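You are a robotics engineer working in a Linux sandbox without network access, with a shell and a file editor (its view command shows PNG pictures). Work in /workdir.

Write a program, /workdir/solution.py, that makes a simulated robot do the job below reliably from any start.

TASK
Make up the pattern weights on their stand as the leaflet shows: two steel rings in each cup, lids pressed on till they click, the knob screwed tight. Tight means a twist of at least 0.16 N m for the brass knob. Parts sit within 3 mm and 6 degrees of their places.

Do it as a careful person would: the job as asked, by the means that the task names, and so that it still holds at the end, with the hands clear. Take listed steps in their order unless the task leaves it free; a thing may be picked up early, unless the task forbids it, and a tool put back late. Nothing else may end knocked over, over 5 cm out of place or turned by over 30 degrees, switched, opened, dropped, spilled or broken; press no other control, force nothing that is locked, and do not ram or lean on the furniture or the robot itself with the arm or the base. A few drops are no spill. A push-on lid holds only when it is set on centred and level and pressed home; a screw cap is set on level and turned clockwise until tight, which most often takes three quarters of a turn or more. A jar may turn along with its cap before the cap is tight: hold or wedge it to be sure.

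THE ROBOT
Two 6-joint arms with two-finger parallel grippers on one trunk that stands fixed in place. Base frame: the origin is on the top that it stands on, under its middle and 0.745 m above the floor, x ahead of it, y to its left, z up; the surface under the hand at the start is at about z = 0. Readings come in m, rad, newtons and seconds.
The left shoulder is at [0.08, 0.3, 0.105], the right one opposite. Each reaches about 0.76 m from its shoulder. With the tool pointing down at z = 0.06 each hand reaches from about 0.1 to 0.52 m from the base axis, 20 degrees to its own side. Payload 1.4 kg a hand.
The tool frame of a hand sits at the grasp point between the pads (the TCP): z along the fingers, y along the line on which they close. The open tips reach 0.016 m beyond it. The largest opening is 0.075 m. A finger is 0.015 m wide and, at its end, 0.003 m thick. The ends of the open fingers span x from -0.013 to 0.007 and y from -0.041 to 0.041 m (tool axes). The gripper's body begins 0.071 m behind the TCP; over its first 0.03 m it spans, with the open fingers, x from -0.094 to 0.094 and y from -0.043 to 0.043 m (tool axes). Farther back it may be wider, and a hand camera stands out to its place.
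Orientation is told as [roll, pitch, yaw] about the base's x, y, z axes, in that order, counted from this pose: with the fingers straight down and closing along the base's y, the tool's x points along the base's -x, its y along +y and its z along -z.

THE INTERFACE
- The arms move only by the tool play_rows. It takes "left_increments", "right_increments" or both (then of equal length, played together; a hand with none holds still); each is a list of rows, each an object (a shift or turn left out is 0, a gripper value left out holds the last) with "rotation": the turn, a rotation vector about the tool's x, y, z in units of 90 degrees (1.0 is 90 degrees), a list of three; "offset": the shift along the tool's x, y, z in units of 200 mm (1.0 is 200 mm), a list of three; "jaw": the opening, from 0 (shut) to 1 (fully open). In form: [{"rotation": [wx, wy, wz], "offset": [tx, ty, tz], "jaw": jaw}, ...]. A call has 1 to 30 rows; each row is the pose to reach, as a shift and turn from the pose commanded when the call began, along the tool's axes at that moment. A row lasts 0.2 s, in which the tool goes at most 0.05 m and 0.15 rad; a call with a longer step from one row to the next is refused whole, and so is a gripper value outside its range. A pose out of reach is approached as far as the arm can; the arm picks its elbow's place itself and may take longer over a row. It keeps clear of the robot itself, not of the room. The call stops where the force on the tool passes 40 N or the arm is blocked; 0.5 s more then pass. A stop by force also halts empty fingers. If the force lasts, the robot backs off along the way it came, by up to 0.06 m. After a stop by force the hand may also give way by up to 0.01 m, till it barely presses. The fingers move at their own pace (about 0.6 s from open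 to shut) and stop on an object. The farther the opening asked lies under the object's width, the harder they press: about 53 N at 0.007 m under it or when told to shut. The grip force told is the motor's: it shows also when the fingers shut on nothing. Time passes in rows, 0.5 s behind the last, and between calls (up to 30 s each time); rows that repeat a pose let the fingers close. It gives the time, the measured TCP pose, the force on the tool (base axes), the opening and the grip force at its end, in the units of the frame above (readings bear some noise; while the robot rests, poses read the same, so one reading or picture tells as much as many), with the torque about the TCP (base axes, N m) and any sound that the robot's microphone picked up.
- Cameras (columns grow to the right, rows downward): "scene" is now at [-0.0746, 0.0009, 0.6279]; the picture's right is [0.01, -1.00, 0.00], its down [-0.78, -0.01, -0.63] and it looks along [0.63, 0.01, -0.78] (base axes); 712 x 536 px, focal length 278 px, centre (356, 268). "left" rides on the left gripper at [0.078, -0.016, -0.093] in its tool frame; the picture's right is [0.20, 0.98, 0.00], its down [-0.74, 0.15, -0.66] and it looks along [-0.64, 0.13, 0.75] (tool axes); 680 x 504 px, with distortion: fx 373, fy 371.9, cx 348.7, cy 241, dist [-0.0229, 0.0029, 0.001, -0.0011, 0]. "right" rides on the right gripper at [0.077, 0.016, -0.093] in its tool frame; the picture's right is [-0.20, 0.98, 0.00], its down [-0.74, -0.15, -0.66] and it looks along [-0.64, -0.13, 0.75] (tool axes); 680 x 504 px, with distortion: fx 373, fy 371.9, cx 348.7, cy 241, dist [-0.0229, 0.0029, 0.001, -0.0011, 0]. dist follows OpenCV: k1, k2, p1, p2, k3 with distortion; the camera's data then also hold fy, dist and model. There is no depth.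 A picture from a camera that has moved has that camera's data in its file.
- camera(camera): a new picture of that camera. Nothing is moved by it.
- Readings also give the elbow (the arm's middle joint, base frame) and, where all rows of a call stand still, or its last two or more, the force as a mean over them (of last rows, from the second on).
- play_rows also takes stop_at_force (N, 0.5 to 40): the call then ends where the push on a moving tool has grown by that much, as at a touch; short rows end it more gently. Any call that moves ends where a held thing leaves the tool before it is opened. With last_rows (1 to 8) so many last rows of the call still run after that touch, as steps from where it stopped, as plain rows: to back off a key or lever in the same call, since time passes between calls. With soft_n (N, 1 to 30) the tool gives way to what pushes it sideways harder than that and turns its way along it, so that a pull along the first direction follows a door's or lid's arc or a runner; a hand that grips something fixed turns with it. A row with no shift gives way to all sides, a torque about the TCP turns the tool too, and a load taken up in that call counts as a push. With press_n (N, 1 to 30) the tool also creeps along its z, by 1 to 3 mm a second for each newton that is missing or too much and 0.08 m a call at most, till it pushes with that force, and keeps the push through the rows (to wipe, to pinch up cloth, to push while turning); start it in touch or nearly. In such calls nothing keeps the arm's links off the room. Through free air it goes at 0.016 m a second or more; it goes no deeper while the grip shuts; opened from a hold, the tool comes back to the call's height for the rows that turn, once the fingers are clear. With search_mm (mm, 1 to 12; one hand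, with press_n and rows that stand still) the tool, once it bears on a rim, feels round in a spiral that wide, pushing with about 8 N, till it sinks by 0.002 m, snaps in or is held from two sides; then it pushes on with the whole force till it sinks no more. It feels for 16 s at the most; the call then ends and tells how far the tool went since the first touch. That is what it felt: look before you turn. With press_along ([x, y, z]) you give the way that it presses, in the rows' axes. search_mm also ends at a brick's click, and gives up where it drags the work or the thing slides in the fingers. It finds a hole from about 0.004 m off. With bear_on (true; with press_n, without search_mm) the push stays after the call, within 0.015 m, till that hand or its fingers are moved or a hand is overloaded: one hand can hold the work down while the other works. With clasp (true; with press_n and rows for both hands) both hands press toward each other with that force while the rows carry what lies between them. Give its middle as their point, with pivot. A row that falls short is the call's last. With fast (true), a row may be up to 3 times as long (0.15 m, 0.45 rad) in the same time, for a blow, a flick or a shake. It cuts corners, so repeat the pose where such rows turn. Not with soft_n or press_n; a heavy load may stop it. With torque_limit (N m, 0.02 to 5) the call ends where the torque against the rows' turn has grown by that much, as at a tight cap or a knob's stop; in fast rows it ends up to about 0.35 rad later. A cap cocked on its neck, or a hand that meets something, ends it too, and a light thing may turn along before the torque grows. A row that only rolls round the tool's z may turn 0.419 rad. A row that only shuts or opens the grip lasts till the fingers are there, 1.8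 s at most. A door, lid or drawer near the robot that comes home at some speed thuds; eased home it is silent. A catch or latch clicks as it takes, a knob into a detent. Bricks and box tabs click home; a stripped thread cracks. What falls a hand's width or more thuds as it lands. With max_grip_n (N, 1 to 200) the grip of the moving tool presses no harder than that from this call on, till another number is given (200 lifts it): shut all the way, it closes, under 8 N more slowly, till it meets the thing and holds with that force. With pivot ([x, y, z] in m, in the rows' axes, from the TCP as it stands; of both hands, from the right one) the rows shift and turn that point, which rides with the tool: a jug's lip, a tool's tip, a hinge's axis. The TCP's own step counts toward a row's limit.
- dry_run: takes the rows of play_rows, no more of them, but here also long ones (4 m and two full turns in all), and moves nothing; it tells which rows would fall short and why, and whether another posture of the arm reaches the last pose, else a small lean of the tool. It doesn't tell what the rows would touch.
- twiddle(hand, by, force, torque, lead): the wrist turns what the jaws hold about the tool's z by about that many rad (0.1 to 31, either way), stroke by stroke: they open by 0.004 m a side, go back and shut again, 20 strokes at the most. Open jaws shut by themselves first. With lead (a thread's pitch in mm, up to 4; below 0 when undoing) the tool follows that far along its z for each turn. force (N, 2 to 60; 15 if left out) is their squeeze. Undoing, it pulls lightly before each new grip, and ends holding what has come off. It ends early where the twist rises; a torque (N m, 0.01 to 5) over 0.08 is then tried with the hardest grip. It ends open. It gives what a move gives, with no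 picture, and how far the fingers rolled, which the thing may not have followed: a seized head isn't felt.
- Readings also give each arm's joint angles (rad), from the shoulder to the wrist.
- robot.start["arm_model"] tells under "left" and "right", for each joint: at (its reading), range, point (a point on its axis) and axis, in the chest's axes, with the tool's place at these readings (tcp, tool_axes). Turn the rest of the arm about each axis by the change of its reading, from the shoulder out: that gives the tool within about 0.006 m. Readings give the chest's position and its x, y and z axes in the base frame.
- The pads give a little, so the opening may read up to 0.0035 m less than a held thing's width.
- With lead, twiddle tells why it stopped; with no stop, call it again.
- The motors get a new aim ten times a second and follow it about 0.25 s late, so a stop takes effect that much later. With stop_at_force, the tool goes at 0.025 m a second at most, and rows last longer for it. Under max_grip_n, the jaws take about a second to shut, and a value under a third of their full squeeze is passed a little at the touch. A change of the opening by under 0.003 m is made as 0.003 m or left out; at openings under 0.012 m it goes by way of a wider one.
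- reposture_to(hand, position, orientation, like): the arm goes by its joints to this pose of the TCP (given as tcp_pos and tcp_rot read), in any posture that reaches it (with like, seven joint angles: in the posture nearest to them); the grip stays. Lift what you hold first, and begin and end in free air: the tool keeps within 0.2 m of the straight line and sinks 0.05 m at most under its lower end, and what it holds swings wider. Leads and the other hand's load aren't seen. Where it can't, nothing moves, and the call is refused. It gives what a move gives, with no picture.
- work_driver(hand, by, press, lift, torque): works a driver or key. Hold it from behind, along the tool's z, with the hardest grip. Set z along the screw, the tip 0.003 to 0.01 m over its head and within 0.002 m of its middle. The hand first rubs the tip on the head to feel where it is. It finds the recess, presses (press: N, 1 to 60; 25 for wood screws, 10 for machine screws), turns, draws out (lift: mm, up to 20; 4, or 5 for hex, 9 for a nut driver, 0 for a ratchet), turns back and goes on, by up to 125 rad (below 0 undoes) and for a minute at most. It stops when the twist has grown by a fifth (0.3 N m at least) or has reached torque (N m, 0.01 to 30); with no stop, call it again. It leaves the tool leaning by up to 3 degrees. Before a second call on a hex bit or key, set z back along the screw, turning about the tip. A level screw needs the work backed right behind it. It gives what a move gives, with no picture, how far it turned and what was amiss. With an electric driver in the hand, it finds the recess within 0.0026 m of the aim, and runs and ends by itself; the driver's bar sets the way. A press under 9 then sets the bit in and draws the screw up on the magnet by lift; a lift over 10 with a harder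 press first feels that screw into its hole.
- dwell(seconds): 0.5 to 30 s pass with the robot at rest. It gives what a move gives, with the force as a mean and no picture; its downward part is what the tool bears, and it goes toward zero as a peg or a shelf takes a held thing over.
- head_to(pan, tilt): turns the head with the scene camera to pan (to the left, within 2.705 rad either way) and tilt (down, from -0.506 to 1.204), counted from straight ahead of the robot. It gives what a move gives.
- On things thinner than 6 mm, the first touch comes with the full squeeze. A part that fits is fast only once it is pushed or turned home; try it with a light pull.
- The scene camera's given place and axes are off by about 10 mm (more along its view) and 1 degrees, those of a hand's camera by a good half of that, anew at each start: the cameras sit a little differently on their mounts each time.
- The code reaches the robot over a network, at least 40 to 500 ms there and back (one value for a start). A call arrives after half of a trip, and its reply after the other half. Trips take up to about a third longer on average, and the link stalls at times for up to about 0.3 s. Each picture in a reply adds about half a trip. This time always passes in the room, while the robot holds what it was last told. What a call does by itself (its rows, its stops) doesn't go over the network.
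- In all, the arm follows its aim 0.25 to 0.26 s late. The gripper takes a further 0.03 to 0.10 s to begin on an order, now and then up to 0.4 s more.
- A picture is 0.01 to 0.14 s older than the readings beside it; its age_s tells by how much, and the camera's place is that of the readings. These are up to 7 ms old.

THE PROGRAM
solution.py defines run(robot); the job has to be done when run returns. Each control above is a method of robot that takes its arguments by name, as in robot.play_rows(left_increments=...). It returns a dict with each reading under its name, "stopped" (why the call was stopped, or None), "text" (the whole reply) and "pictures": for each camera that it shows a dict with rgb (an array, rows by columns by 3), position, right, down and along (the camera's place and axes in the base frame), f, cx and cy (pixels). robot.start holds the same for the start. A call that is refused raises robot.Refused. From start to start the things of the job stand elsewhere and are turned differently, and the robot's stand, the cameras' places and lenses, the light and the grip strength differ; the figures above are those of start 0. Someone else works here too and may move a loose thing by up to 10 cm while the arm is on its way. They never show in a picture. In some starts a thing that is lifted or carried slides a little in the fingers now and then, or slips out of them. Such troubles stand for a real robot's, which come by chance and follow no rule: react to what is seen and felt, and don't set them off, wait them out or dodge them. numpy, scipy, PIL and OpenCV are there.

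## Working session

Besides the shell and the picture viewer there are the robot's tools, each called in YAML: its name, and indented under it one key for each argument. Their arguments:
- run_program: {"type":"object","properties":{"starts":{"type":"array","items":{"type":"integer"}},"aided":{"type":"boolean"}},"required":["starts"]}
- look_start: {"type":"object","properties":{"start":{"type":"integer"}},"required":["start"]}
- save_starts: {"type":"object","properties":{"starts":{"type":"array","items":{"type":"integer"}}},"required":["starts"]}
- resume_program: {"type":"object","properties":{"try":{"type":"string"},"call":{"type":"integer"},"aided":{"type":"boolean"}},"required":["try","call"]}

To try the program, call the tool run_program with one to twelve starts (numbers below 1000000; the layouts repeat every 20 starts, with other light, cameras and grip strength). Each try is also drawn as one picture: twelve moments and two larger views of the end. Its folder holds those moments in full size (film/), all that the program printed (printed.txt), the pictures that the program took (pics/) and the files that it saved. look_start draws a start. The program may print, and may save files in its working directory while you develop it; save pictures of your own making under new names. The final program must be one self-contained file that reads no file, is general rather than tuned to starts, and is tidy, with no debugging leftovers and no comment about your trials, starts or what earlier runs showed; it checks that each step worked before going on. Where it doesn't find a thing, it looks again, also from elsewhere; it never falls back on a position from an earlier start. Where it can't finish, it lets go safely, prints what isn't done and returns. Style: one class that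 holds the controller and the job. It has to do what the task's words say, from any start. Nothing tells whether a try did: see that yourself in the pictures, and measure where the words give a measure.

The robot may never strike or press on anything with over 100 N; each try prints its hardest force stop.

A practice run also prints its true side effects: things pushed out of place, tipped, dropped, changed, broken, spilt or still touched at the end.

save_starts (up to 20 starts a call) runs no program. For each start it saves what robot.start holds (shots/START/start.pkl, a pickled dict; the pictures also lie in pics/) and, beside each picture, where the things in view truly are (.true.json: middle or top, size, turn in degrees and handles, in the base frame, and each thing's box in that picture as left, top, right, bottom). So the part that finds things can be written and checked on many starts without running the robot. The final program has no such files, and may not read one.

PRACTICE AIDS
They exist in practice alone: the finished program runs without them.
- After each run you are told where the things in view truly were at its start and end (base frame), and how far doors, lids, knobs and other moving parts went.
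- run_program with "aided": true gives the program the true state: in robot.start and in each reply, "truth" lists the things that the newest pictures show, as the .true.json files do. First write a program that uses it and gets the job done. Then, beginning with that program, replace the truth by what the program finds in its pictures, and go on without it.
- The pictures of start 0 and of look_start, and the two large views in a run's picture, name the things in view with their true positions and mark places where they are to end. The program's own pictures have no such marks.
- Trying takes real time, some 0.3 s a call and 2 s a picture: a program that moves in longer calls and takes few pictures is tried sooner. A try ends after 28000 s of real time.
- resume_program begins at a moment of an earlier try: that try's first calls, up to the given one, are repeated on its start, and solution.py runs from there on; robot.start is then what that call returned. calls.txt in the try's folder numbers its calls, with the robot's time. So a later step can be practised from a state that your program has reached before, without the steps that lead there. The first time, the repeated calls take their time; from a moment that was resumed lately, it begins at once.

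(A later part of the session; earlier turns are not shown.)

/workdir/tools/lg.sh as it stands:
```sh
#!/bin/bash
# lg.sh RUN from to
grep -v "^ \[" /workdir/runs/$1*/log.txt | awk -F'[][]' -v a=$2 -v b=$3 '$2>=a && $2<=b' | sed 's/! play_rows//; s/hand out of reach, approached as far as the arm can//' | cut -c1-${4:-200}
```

```bash
cd /workdir; tools/lg.sh 057_start30 270 360 200
```

```text
[277]   inspect q 0.97/155 [ 0.5 -2.4  0.9] yaw 0.0 tilt 1.0 [('stand', 215, 81, 83, -87.0, 0)] [('ring', 215, 82, 40, -73.0, 0), ('lid', 215, 81, 52, -146.0, 0), ('cup', 215, 81, 72, 153.0, 0)]
[277] checkpoint wooden cup 713.4
[277]    fetch ring right [ 266.2 -239.3    5. ] 0.7 -11
[281]   hover ring q 0.83 [-1.7  0.2  0.3] blend [-1.  -0.  -0.3]
[284]   settle 2 [-0.   0.  -0.3]
[285]   hover ring q 0.69 [-0.6 -0.1  0.9] blend [ 0.2 -0.3  0.5]
[285]   placed [ 264.5 -239.2    5.5] minus true [-4.5 -2.2]
[286]   grip lag (fwd,left,up) [0.2 0.5 2.2] tip z 7.8 [0.9, -1.0, 2.9]
[288]   settle 1 [-0.5  0.1 -0.4]
[289]   grip lag (fwd,left,up) [0.2 1.4 2.4] tip z 7.9 [-1.1, 0.7, 2.8]
[293]   settle 3 [-0.6 -0.5 -0.4]
[294]   grip lag (fwd,left,up) [0.3 0.7 2.4] tip z 7.9 [-0.5, 1.3, 4.4]
[295]    TAKE FAILED 0.0587
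[298]    seek ring [ 264.5 -239.2    5.5] 24 [ 276. -216.   16.] [ 132. -328.   16.] [ 156. -376.   16.]
[301]  parts ring:0.94 ring:0.97 pincushion:0.88 ring:0.96 ring:0.85 knob:0.73
[304]  parts ring:0.97 ring:0.90 ring:0.97 pincushion:0.97 lying knob:0.72
[305]    fetch ring right [ 373.4 -188.2    2.6] 0.7 20
[309]   hover ring q 0.79 [-0.6  0.4 -0.1] blend [-0.5  0.4 -0.1]
[313]   settle 3 [ 0.3 -0.8 -0.2]
[314]   hover ring q 0.62 [-0.6  1.4  0. ] blend [-0.4  1.3 -0. ]
[314]   placed [ 372.8 -187.1    2.4] minus true [-3.2 -3.1]
[315]   grip lag (fwd,left,up) [ 1.  -0.8  2.1] tip z 4.6 [-0.9, -1.4, 1.3]
[318]   settle 2 [ 0.6 -0.3  0.3]
[319]   grip lag (fwd,left,up) [1.1 0.6 2.1] tip z 4.6 [-1.5, -0.2, 1.4]
[321]   settle 1 [-0.2 -0.   0. ]
[322]   grip lag (fwd,left,up) [-0.4 -0.5  2. ] tip z 4.5 [0.7, -0.1, 2.1]
[323]    TAKE FAILED 0.0587
[327]    seek ring [ 372.8 -187.1    2.4] 25 [ 380. -164.   16.] [498. -98.  16.] [494. -42.  16.]
[330]  parts ring:0.97 ring:0.85 ring:0.90
[332]  parts ring:0.97 ring:0.98 ring:0.97 ring:0.92 pincushion:0.92
[334]    fetch ring right [ 387.9 -115.5    1.3] 0.7 29
[338]   hover ring q 0.91 [-1.  -0.4  0.7] blend [-0.3 -0.1 -0.1]
[342]   settle 3 [ 0.2 -0.6 -0.3]
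[343]   hover ring q 0.77 [-2.  -0.3  1.3] blend [-0.   0.5  0.4]
[343]   placed [ 386.8 -115.7    2. ] minus true [-3.2 -2.7]
[344]   grip lag (fwd,left,up) [ 0.8 -1.1  2.3] tip z 4.4 [-0.5, 0.1, 2.5]
[347]   settle 2 [ 0.4 -0.3  0.1]
[348]   grip lag (fwd,left,up) [-0.3 -1.   2.5] tip z 4.6 [-0.3, 0.7, 2.3]
[350]   settle 1 [-0.2 -0.3 -0.2]
[351]   grip lag (fwd,left,up) [0.4 0.8 2.1] tip z 4.2 [-2.0, -1.5, 3.1]
[352]    TAKE FAILED 0.0587
[356]    seek ring [ 386.8 -115.7    2. ] 24 [392. -96.  16.] [498. -98.  16.] [494. -24.  16.]
[359]  parts ring:0.95 ring:0.87
```

```bash
cd /workdir; cat src/a.py
```

```text
"""Make up the pattern weights on their stand.

The hand cameras calibrate both arms on the things of the job. Each part is then found by its
colour and outline, taken level with the fingers leaning forward, and threaded onto the rod.
Poses are 4 x 4 matrices; lengths are in metres and angles in radians unless noted.
"""
from functools import partial
from itertools import islice, product
from types import SimpleNamespace

import cv2
import numpy as np
from scipy.spatial.transform import Rotation

MM = 0.001
UP = np.array([0.0, 0.0, 1.0])
SIXTH = np.pi / 3
FINGERS_DOWN = np.diag([-1.0, 1.0, -1.0])
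MAP_STEP = 0.002

TRAY_FLOOR, BASE_TOP, ROD_TOP = 0.005, 0.0235, 0.165
CUP_HEIGHT, CUP_DEPTH = 0.027, 0.0232
FULL_OPENING = 0.075
FINGERTIP = np.array([6.4, 0.0, 16.5]) * MM          # the lowest corner of the leaning pads
JOINTS = [0, 1, 3, 4, 5, 6]
RAISED = np.array([-0.27, 1.68, 1.13, 1.57, 0.0])   # joints 2 to 6 with the hand high and near
TRAIL = np.array([5, 9, 12, 12, 9, 7]) * 1e-3        # how far friction keeps a joint behind
STIFFNESS = np.array([80, 80, 80, 10, 10, 10])       # of the joints, in N m per radian
# An arm's errors: joint offsets, a shift of the whole, the camera's seat and the joints' play.
OFFSETS, SHIFT, SEAT, PLAY = slice(0, 6), slice(6, 9), slice(9, 15), slice(15, 21)
USUAL_ERRORS = np.r_[np.zeros(15), 0.002, 0.0004, 0.0002, 0.0004, 0.0008, 0.0004]
ERROR_SPREAD = np.r_[[0.01] * 3, [0.06] * 3, [0.015] * 3, [0.005] * 3, [0.007] * 3, 0.001, [0.0004] * 5]
VIEW_SPREAD = np.array([0.0002] * 3 + [0.001] * 3)
ROOT_PLATE = 0.053                                   # behind the TCP; the rod's top has to stay off it
MAP_CERTAINTY = np.diag(np.array([0.0015, 0.0015, 0.001]) ** -2)
PUSH = 28                                            # on a lid, in newtons
PULSE = (0.07, 0.55, 1, 1, 1, 0.55, 0.2, 0)          # the shares of that push, row by row
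GAP = 0.007                                          # between an open finger and the part
HOVER = 0.012                                        # of a part over the rod while it is aimed
FIRM_GRIP = 45                                       # in newtons
KNOB_PINCH = 0.1605                                  # height of the fingertips that turn the knob
FREE_RUN = 10 * np.pi                                # of the knob, to just short of the pincushion
KNOB_GRIP = 56                                       # in newtons; it slips before the thread is harmed
TIGHT = 0.38                                         # in N m: the twist asked for and the stack's drag
# The mast that bears the scene camera: a point on its axis, its direction, and its radius with a margin.
MAST_FOOT, MAST_LEAN, MAST_RADIUS = np.array([0.03, 0, 0]), np.array([-0.447, 0, 0.894]), 0.045
# Balls (tool frame: x, y, z, radius) around the fingers, the body's plate and the camera.
HAND_BALLS = np.array([[0, 0, 5, 42], [-20, 0, -40, 55], [-44, 0, -85, 75], [85, 0, -102, 32]]) * MM
WRIST_BALLS = np.vstack([HAND_BALLS, np.array([-44, 0, -140, 110]) * MM])
BODY_BALLS = np.array([[85, 0, -102, 19], [-80, 35, -80, 22], [-80, -35, -80, 22]]) * MM
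FINGER_BALLS = np.array([[0, 1, 11, 6], [-4, 2, -2, 8], [-18, 2, -8, 8], [-3, 7, -24, 10], [-32, 5, -26, 10]]) * MM


# ---------------------------------------------------------------- geometry

def pose(position=(0, 0, 0), turn=(0, 0, 0)):
    result = np.eye(4)
    result[:3, :3] = cv2.Rodrigues(np.array(turn, float))[0]
    result[:3, 3] = position
    return result


def upright(position, yaw=0.0):
    return pose(position, yaw * UP)


def apply(frame, points):
    return np.asarray(points) @ frame[:3, :3].T + frame[:3, 3]


def twist(step, pivot):
    """The motion that turns by step[3:] about the pivot and shifts by step[:3]."""
    return pose(pivot + step[:3], step[3:]) @ pose(-pivot)


def twist_basis(pivot):
    """Maps a small twist about the pivot to the same twist about the origin."""
    basis = np.eye(6)
    basis[:3, 3:] = np.cross(pivot, np.eye(3)).T
    return basis


def turn_between(start, end):
    return Rotation.from_matrix(end[:3, :3] @ start[:3, :3].T).as_rotvec()


def glide(start, end, pace, turn_pace):
    """Poses that lead straight from start to end, in steps no longer than the paces."""
    step = np.r_[end[:3, 3] - start[:3, 3], turn_between(start, end)]
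    count = int(max(np.linalg.norm(step[:3]) / pace, np.linalg.norm(step[3:]) / turn_pace)) + 1
    return [twist(step * share, start[:3, 3]) @ start for share in np.arange(1, count + 1) / count]


def yaw_of(frame):
    return np.arctan2(frame[1, 0], frame[0, 0])


def tilt_of(frame):
    return np.arccos(min(frame[2, 2], 1.0))


def wrap(angle, period=2 * np.pi):
    return (angle + period / 2) % period - period / 2


def toward(heading):
    return np.array([np.cos(heading), np.sin(heading), 0.0])


def hand_pose(position, pitch, heading, roll=0.0):
    """Tool pose with the fingers leaning by pitch from the vertical toward the heading."""
    result = pose(position)
    result[:3, :3] = Rotation.from_euler('xyz', [roll, -pitch, heading]).as_matrix() @ FINGERS_DOWN
    return result


def axes_pose(position, axes):
    result = pose(position)
    result[:3, :3] = Rotation.from_matrix(np.transpose(axes)).as_matrix()
    return result


# ---------------------------------------------------------------- shapes (given in mm)

def loop(radius, height, sides=48):
    """Corners of a regular polygon with the given inner radius and a flat facing along x."""
    angles = (np.arange(sides) + 0.5) * 2 * np.pi / sides
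    corner = radius / np.cos(np.pi / sides)
    return MM * np.c_[corner * np.cos(angles), corner * np.sin(angles), np.full(sides, height)]


def lathe(profile, sides=48):
    return np.vstack([loop(radius, height, sides) for radius, height in profile])


def slab(inset, height):
    """Outline of the stand's base, a rectangle with round corners."""
    corner = loop(CORNER - inset, height, 24)
    return corner + np.sign(corner) * [95 - CORNER, 64.7 - CORNER, 0] * MM


def shape(solids=(), creases=(), rims=(), lines=()):
    """Convex solids give silhouettes; creases show on the near side, rims from above."""
    return SimpleNamespace(solids=solids, creases=creases, rims=rims, lines=lines)


def stand_shape(covered_to):
    rod = lathe([(4.95, min(covered_to / MM, 150)), (4.95, 151), (4, 153)], 24)
    stud = lathe([(3, 153), (3, 164), (2, 165)], 24)
    base = np.vstack([slab(0, 0), slab(0, 21.8)])
    return shape([base, rod, stud], [slab(0.3, 21.7)])


def finger_shape(opening, mirror):
    return shape(lines=[(np.array(edge) * MM + [0, side * opening / 2, 0]) * [1, mirror, 1]
                        for side, *edge in FINGER_EDGES])


CORNER = 10
RING = shape([lathe([(22.3, 0.3), (22.3, 6.8), (21.95, 7.55)])], [loop(21.95, 7.55)], [loop(6, 8)])
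CUP = shape([lathe([(27.6, 0), (28, 0.7), (28, 26.4)], 6)], [loop(28, 26.4, 6)], [loop(24.3, 27.05, 6)])
LID = shape([lathe([(28, 5.6), (28, 12.05)], 6)], [loop(28, 12.05, 6)], [loop(5.3, 13.1)])
HELD_LID = shape(LID.solids, LID.creases + [loop(23, 0, 6)], LID.rims)
CUSHION = shape([lathe([(25.3, 0), (27.9, 13.5), (27.3, 17.5), (25.2, 21), (22, 23.5), (18, 24.5)])])
KNOB = shape([lathe([(12, 0), (14, 1), (14, 15.6), (12.3, 18.3), (7, 19.6)])])
UPTURNED_KNOB = shape([KNOB.solids[0] * [1, 1, -1] + 19.6 * MM * UP], rims=[loop(3, 19.6)])
LYING_KNOB = shape([lathe([(12, -9.7), (13.8, -8), (13.8, 8), (12, 9.7)])[:, [0, 2, 1]] + 13.6 * MM * UP])


def part_kind(model, hue, side, width, height, pinch, sinks=0.0, period=None):
    """A part is held with the fingertips pinch above its underside, and sinks into the one below.

    One that is not round looks the same again after a turn by its period.
    """
    return SimpleNamespace(shape=model, hue=hue, side=side, width=width * MM, height=height * MM,
                           pinch=pinch * MM, sinks=sinks * MM, period=period,
                           radius=width * MM * (0.58 if period else 0.5))


COLOURS = {'white': 'grey', 'wooden': 'wood', 'purple': 'purple'}
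KINDS = {
    **{f'{colour} cup': part_kind(CUP, hue, 'left', 56, 27, 16, period=SIXTH)
       for colour, hue in COLOURS.items()},
    **{f'{colour} lid': part_kind(LID, hue, 'left', 56, 13.2, 5, 5.5, period=SIXTH)
       for colour, hue in COLOURS.items()},
    'ring': part_kind(RING, 'grey', 'right', 45, 8, 0),
    'pincushion': part_kind(CUSHION, 'red', 'right', 56, 25, 10),
    'knob': part_kind(KNOB, 'brass', 'right', 28, 20, 5),
    'upturned knob': part_kind(UPTURNED_KNOB, 'brass', 'right', 28, 20, 5),
    'lying knob': part_kind(LYING_KNOB, 'brass', 'right', 28, 27, 8, period=np.pi),
}

STEPS = [step for colour in COLOURS for step in (f'{colour} cup', 'ring', 'ring', f'{colour} lid')]
STEPS += ['pincushion', 'knob']

FINGER_EDGES = [(1, (6.46, 23.81, -50.38), (6.41, 3.97, -2.48)),
                (1, (6.27, 6.78, -6.03), (6.19, 3.53, 12.88)),
                (1, (-49.17, 2.3, -33.02), (-2.72, -0.46, 19.61)),
                (-1, (-47.03, -1.99, -30.39), (-10.75, 0.28, 10.33)),
                (-1, (-2.36, 0.05, 16.37), (1.53, -0.07, 16.59)),
                (-1, (6.65, -21.73, -45.78), (6.35, -4.5, -3.95)),
                (-1, (6.38, -6.74, -7.59), (6.32, -2.92, 14.05))]
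FINGER_SOLIDS = [MM * np.array(corners) for corners in (
    [(6.4, 0, 16.6), (-6, 0, 16.6), (6.4, 3, 16.6), (6.4, 7.8, -11.6), (-31, 0, -11.6),
     (6.4, 0, -11.6)],
    [(6.4, 7.8, -11.6), (-31, 0, -11.6), (6.4, 0, -11.6), (6.4, 26, -54), (-50, 0, -33),
     (-62, 0, -66), (6.4, 0, -66), (6.4, 27, -66)])]

# Edges are sought in brightness and, with more weight, in two colour differences.
CONTRAST = np.float32([[0.5, 0.5, 0.5], [0.9, -1.8, 0.9], [0.9, 0, -0.9]]).T
NO_FIT = SimpleNamespace(place=np.eye(4), quality=0.0, count=0, matches=[])

# Hues as (R + B - 2 G, R - B) of the logarithms, counted from the green of the table.
HUES = {'green': (-0.03, -0.03), 'grey': (0.2, 0.0), 'wood': (0.115, 0.465),
        'purple': (0.76, -0.09), 'red': (0.89, 0.68), 'brass': (-0.31, 0.77)}


# ---------------------------------------------------------------- pictures

def make_view(picture):
    """Frees a picture of distortion and prepares it for the search of edges and colours."""
    focal = np.array([picture['f'], picture.get('fy', picture['f'])])
    centre = np.array([picture['cx'], picture['cy']])
    lens = np.array([[focal[0], 0, centre[0]], [0, focal[1], centre[1]], [0, 0, 1]])
    image = picture['rgb'].astype(np.float32)
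    grid = cv2.initUndistortRectifyMap(lens, np.array(picture.get('dist', [0] * 5), float), None,
                                       lens, image.shape[1::-1], cv2.CV_32FC1)
    image = cv2.remap(image, *grid, cv2.INTER_CUBIC, borderMode=cv2.BORDER_REPLICATE)
    image = cv2.GaussianBlur(np.clip(image, 0, 255), (0, 0), 0.7)
    camera = axes_pose(picture['position'], [picture[k] for k in ('right', 'down', 'along')])
    return SimpleNamespace(image=image, contrast=image @ CONTRAST, focal=focal, centre=centre,
                           camera=camera, slopes=None, hidden=np.zeros(image.shape[:2], bool))


def project(view, points):
    local = apply(np.linalg.inv(view.camera), points)
    return local[..., :2] / np.maximum(local[..., 2:], 0.005) * view.focal + view.centre


def in_sight(view, pixels, margin=3):
    height, width = view.hidden.shape
    column, row = np.moveaxis(pixels.round().astype(int), -1, 0)
    inside = (column >= margin) & (column < width - margin) & (row >= margin) & (row < height - margin)
    return inside & ~view.hidden[row.clip(0, height - 1), column.clip(0, width - 1)]


def cover(view, solids, margin=2):
    """The pixels that the convex solids cover, with a margin."""
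    mask = np.zeros(view.hidden.shape, np.uint8)
    for solid in solids:
        cv2.fillConvexPoly(mask, cv2.convexHull(project(view, solid).round().astype(np.int32)), 1)
    return cv2.dilate(mask, np.ones((2 * margin + 1,) * 2)) > 0


def without(view, mask):
    """The same view, but no edge is sought under the mask."""
    return SimpleNamespace(**{**vars(view), 'hidden': view.hidden | mask, 'slopes': None})


def sample(image, pixels):
    pixels = pixels.astype(np.float32)
    return cv2.remap(image, pixels[..., 0], pixels[..., 1], cv2.INTER_LINEAR,
                     borderMode=cv2.BORDER_REPLICATE)


def outline(view, model, place, spacing=4.0):
    """Points on the visible edges of a shape (in its own frame), their pixels and normals."""
    eye = apply(np.linalg.inv(place), view.camera[:3, 3])
    edges = [np.array(line)[None] for line in model.lines]
    for solid in model.solids:
        order = cv2.convexHull(project(view, apply(place, solid)).astype(np.float32), returnPoints=False)
        edges.append(np.stack([solid[order[:, 0]], solid[np.roll(order[:, 0], -1)]], 1))
    for whole, loops in ((False, model.creases), (True, model.rims)):
        for corners in loops:
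            if eye[2] > corners[0, 2]:
                sides = np.stack([corners, np.roll(corners, -1, 0)], 1)
                outward = np.cross(sides[:, 1] - sides[:, 0], UP)
                edges.append(sides[whole | (np.sum(outward * (eye - corners), 1) > 0)])
    if not edges:
        return np.zeros((0, 3)), np.zeros((0, 2)), np.zeros((0, 2))
    edges = np.concatenate(edges)
    ends = project(view, apply(place, edges))
    runs = ends[:, 1] - ends[:, 0]
    lengths = np.linalg.norm(runs, axis=1).clip(1e-6, 1500)
    reach = np.cumsum(lengths)
    marks = np.arange(spacing / 2, reach[-1], spacing)
    index = np.searchsorted(reach, marks)
    share = 1 - (reach[index] - marks) / lengths[index]
    points = edges[index, 0] + (edges[index, 1] - edges[index, 0]) * share[:, None]
    pixels = project(view, apply(place, points))
    normals = runs[index, ::-1] * [-1, 1] / lengths[index, None]
    seen = in_sight(view, pixels)
    return points[seen], pixels[seen], normals[seen]


def match_edges(view, model, place, span):
    """Pairs each outline point with the best edge within span pixels along its normal."""
    points, pixels, normals = outline(view, model, place)
    if len(points) == 0:
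        return None
    steps = np.arange(-span - 1.5, span + 1.6, 0.5)
    colours = sample(view.contrast, pixels[:, None] + normals[:, None] * steps[:, None])
    slope = np.linalg.norm(colours[:, 4:] - colours[:, :-4], axis=2)
    steps = steps[2:-2]
    is_peak = (slope[:, 1:-1] >= slope[:, :-2]) & (slope[:, 1:-1] >= slope[:, 2:])
    merit = is_peak * np.minimum(slope[:, 1:-1], 45) * np.exp(-0.5 * (steps[1:-1] / (0.8 * span)) ** 2)
    best, rows = merit.argmax(1) + 1, np.arange(len(points))
    before, peak, after = (slope[rows, best + k] for k in (-1, 0, 1))
    offset = steps[best] + 0.25 * np.clip((before - after) / np.minimum(before - 2 * peak + after, -1e-6), -2, 2)
    weights = np.clip((peak - 5) / 12, 0, 1) * (merit.max(1) > 0)
    return SimpleNamespace(view=view, points=points, pixels=pixels + normals * offset[:, None],
                           normals=normals, weights=weights)


def edge_errors(match, place):
    """Pixel errors of a match and their derivatives by a twist of the shape about the origin."""
    view, points = match.view, apply(place, match.points)
    local = apply(np.linalg.inv(view.camera), points)
    depth = np.maximum(local[:, 2:], 0.005)
    errors = np.sum((match.pixels - project(view, points)) * match.normals, 1)
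    across = match.normals * view.focal / depth
    slope = np.c_[across, -np.sum(across * local[:, :2] / depth, 1)] @ view.camera[:3, :3].T
    return errors, np.c_[slope, np.cross(points, slope)]


def refine(views, model, guess, spread, spans=(6, 4, 3, 2, 2), pivot=None, start=None):
    """Fits a shape to the edges in the views, given a guess with its spread along its own axes.

    The result holds the place, the share of the outline that lies on edges, and the matches.
    """
    pivot = guess[:3, 3] if pivot is None else pivot
    place, scaled = guess if start is None else start, np.kron(np.eye(2), guess[:3, :3]) * spread
    for span in spans:
        matches = [m for m in (match_edges(view, model, place, span) for view in views) if m]
        if not matches:
            return NO_FIT
        trust = np.concatenate([m.weights for m in matches])
        errors, slopes = map(np.concatenate, zip(*(edge_errors(m, place) for m in matches)))
        moved = apply(place @ np.linalg.inv(guess), pivot)
        so_far = np.linalg.solve(scaled, np.r_[moved - pivot, turn_between(guess, place)])
        slopes, step = slopes @ twist_basis(moved) @ scaled, np.zeros(6)
        for scale in np.geomspace(0.7 * span, max(0.7, 0.2 * span), 5):
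            weights = trust / (1 + ((errors - slopes @ step) / scale) ** 2) ** 2
            certainty = slopes.T @ (slopes * weights[:, None]) + np.eye(6)
            step = np.linalg.solve(certainty, slopes.T @ (weights * errors) - so_far)
        place = twist(scaled @ step, moved) @ place
    on_edge = (np.abs(errors - slopes @ step) < 1.0) & (trust > 0.3)
    for match in matches:
        match.weights, weights = np.split(weights, [len(match.weights)])
    return SimpleNamespace(place=place, quality=on_edge.mean(), count=len(errors), matches=matches,
                           certainty=certainty / np.outer(spread, spread))


def shift_grid(*axes):
    """All sums of steps along the axes, each given as (direction, reach, step)."""
    shifts = np.zeros((1, 3))
    for direction, reach, step in axes:
        steps = np.arange(-round(reach / step), round(reach / step) + 1) * step
        shifts = (shifts[:, None] + np.outer(steps, direction)).reshape(-1, 3)
    return shifts


def search(view, model, places, shifts):
    """For each place, the shifted one that best lays the shape on edges; the best ones first."""
    if view.slopes is None:
        smooth = cv2.GaussianBlur(view.contrast, (0, 0), 1.5)
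        along_x, along_y = cv2.Sobel(smooth, -1, 1, 0) / 8, cv2.Sobel(smooth, -1, 0, 1) / 8
        strengths = np.array([np.linalg.norm(along_x * np.cos(a) + along_y * np.sin(a), axis=2)
                              for a in np.arange(8) * np.pi / 8], np.float32)
        excess = (strengths - np.roll(strengths, 4, 0)).clip(-3, None)
        view.slopes = np.pad(excess / (np.abs(excess) + 5) * ~view.hidden, ((0, 0), (1, 1), (1, 1)))
    found, to_camera = [], np.linalg.inv(view.camera)
    moves = np.float32(shifts @ view.camera[:3, :3])[:, None]
    for place in places:
        points, _, normals = outline(view, model, place, 6.0)
        if len(points) < 6:
            continue
        directions = np.round(np.arctan2(normals[:, 1], normals[:, 0]) / (np.pi / 8)).astype(int) % 8
        local = np.float32(apply(to_camera @ place, points)) + moves
        column, row = ((local[..., k] / np.maximum(local[..., 2], 0.005) * view.focal[k] + view.centre[k] + 1.5)
                       .clip(0, view.slopes.shape[2 - k] - 1).astype(int) for k in (0, 1))
        votes = view.slopes[directions, row, column].mean(1)
        found.append((votes.max(), pose(shifts[votes.argmax()]) @ place))
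    return [place for _, place in sorted(found, key=lambda entry: -entry[0])]


def best_fit(view, model, guess, starts, spread, spans=(4, 3, 2, 2), pivot=None):
    """The fit from several starts that has the most support."""
    fits = [refine([view], model, start if guess is None else guess, spread, spans, pivot, start)
            for start in starts]
    return max(fits, key=support, default=NO_FIT)


def support(fit):
    return fit.count * (fit.quality - 0.55)


def shows_rims(view, model, place):
    """Tells whether the holes and inner rims of a shape lie on edges, as far as they are in view."""
    match = match_edges(view, shape(rims=model.rims), place, 2) if model.rims else None
    return match is None or np.mean((np.abs(edge_errors(match, place)[0]) < 1.3) & (match.weights > 0.3)) > 0.55


def shows_hole(view, place):
    """Tells whether the upper face of a standing knob has the dark hole for the stud."""
    faces = lathe([(0, 19.6), (1.5, 19.6), (3, 19.6)]), loop(8, 19.6)
    middle, around = (sample(view.image, project(view, apply(place, face))[None]).sum(-1) for face in faces)
    return middle.min() < 0.4 * np.median(around)


def sighted(view, point):
    """A point from one view with its certainty: high across the line of sight, low along it."""
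    ray = point - view.camera[:3, 3]
    along = np.outer(ray, ray) / (ray @ ray)
    return point, (np.eye(3) - along) / 0.0005 ** 2 + along / 0.006 ** 2


def blend(*estimates):
    """The likeliest point, given estimates of it as (point, certainty)."""
    return np.linalg.solve(sum(certainty for _, certainty in estimates),
                           sum(certainty @ point for point, certainty in estimates))


def seen_share(view, model, place):
    return in_sight(view, project(view, apply(place, model.solids[0]))).mean()


def hue_of(colours):
    red, green, blue = np.moveaxis(np.log(colours + 8), -1, 0)
    return np.stack([red + blue - 2 * green, red - blue], -1)


def table_map(view, height):
    """The view laid out on a level plane: its grid, the hue there, and where it was seen."""
    grid = np.stack(np.meshgrid(np.arange(0.05, 0.66, MAP_STEP), np.arange(-0.68, 0.68, MAP_STEP),
                                [height], indexing='ij'), -1)[:, :, 0]
    pixels = project(view, grid)
    sight = grid - view.camera[:3, 3]
    steep = -sight[..., 2] > 0.3 * np.linalg.norm(sight, axis=2)
    return grid, hue_of(sample(view.image, pixels.clip(-9, 2000))), in_sight(view, pixels) & steep


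def table_green(view):
    """The hue of the table, which is the greenest wide area in view."""
    _, hues, seen = table_map(view, 0.0)
    hues = hues[seen]
    return np.median(hues[hues[:, 0] < np.percentile(hues[:, 0], 60)], 0)


def hue_names(hues, green):
    distances = np.linalg.norm((hues - green)[..., None, :] - np.array(list(HUES.values())), axis=-1)
    return np.array(list(HUES))[distances.argmin(-1)]


def green_around(view, green, kind, place):
    """The share of green beside a part, which tells it from a drawing on the leaflet."""
    pixels = project(view, apply(place, loop(kind.radius / MM + 9, 0)))[None]
    seen = in_sight(view, pixels)
    return np.sum(seen & (hue_names(hue_of(sample(view.image, pixels)), green) == 'green')) / max(seen.sum(), 1)


def disc(radius, size):
    return cv2.circle(np.zeros((size, size), np.float32), (size // 2,) * 2, round(radius / MAP_STEP), 1, -1)


def share_under(pattern, mask, seen):
    """The share of a pattern that the mask fills, for each place of the pattern on the map."""
    counted, found = (cv2.filter2D(np.float32(layer), -1, np.float32(pattern / pattern.sum()))
                      for layer in (seen, mask & seen))
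    return found / np.maximum(counted, 0.6)


def colour_spots(view, green):
    """Round patches that may be parts, as (hue, place, score), the likeliest first."""
    grid, hues, seen = table_map(view, 0.016)
    names, spots = hue_names(hues, green), []
    for hue, radius in {kind.hue: kind.width / 2 for kind in KINDS.values()}.items():
        around = disc(radius + 0.018, 51) - disc(radius + 0.008, 51)
        score = (share_under(disc(radius, 51), names == hue, seen)
                 - 0.6 * share_under(around, names == hue, seen)
                 - 0.4 * share_under(around, names != 'green', seen))
        score = cv2.GaussianBlur(score, (0, 0), 1.5)
        is_top = (score > 0.3) & (score == cv2.dilate(score, disc(0.03, 31).astype(np.uint8)))
        for point, value in zip(grid[is_top], score[is_top]):
            if all(other != hue or flat_distance(point, near) > 0.03 for other, near, _ in spots):
                spots.append((hue, point, value))
    return sorted(spots, key=lambda spot: -spot[2])


def stand_spot(view, green):
    """Rough place of the stand, from the grey rectangle of its base, with a score up to 1."""
    grid, hues, seen = (layer[::2, ::2] for layer in table_map(view, 0.016))
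    grey, best = hue_names(hues, green) == 'grey', (-1.0, None)
    across = 2 * MAP_STEP * np.stack(np.mgrid[-35:36, -35:36], -1)
    for yaw in np.arange(0, np.pi, 0.04):
        beyond = (np.abs(across @ upright(UP, yaw)[:2, :2]) - [0.095, 0.065]).max(2)
        score = (share_under((beyond < 0) & (beyond > -0.02), grey, seen)
                 - share_under((beyond > 0.004) & (beyond < 0.016), grey, seen))
        if score.max() > best[0]:
            best = score.max(), upright(grid.reshape(-1, 3)[score.argmax()] * [1, 1, 0], yaw)
    return best


# ---------------------------------------------------------------- kinematics

def chain(arm, joints):
    """The tool pose at these joint angles and each joint's twist about the origin."""
    frame, points, axes = np.eye(4), [], []
    for point, axis, change in zip(arm.points, arm.axes, joints - arm.zero):
        points.append(apply(frame, point))
        axes.append(frame[:3, :3] @ axis)
        joint = pose(turn=axis * change)
        joint[:3, 3] = point - joint[:3, :3] @ point
        frame = frame @ joint
    return frame @ arm.tool, np.c_[np.cross(points, axes), axes].T


def tool_pose(arm, joints):
    """Where the tool truly is when the joints read these angles."""
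    return pose(arm.errors[SHIFT]) @ chain(arm, joints + arm.errors[OFFSETS])[0]


def camera_pose(arm, joints, trailing):
    """Where the hand camera truly is, and how its pose changes with the arm's errors."""
    tool, screws = chain(arm, joints + arm.errors[OFFSETS] - arm.errors[PLAY] * trailing)
    tool = pose(arm.errors[SHIFT]) @ tool
    camera = tool @ twist(arm.errors[SEAT], arm.mount[:3, 3]) @ arm.mount
    mount = twist_basis(camera[:3, 3]) @ np.kron(np.eye(2), tool[:3, :3])
    return camera, np.c_[screws, np.eye(6, 3), mount, -screws * trailing]


def tip_slopes(arm, joints):
    """How the fingertips shift with each joint."""
    tool, screws = chain(arm, joints)
    return (twist_basis(-apply(tool, FINGERTIP)) @ screws)[:3]


def joint_step(arm, joints, target):
    """A step of the joints toward a pose of the bare chain, and the size of the miss before it."""
    tool, screws = chain(arm, joints)
    miss = np.r_[target[:3, 3] - tool[:3, 3], 0.2 * turn_between(tool, target)]
    slopes = twist_basis(-tool[:3, 3]) @ screws * [[1], [1], [1], [0.2], [0.2], [0.2]]
    return np.linalg.solve(slopes.T @ slopes + 1e-5 * np.eye(6), slopes.T @ miss), np.linalg.norm(miss)


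def solve_joints(arm, target, near=None, margin=0.06):
    """Joint readings that bring the tool truly to the target, or None if it is out of reach."""
    target = pose(-arm.errors[SHIFT]) @ target
    joints = np.r_[bearing(arm, target[:3, 3]) * arm.mirror, RAISED] if near is None else near + arm.errors[OFFSETS]
    for _ in range(30):
        step, miss = joint_step(arm, joints, target)
        if miss < 2e-5:
            joints = joints - arm.errors[OFFSETS]
            free = np.minimum(joints - arm.limits[:, 0], arm.limits[:, 1] - joints)
            return joints if free.min() > margin and joints[2] > 0.4 else None
        joints = joints + step * min(1, 0.4 / np.abs(step).max())
    return None


def bearing(arm, point):
    return np.arctan2(point[1] - arm.points[0][1], point[0] - arm.points[0][0])


def flat_distance(one, other):
    return np.linalg.norm((np.asarray(one) - other)[..., :2], axis=-1)
```

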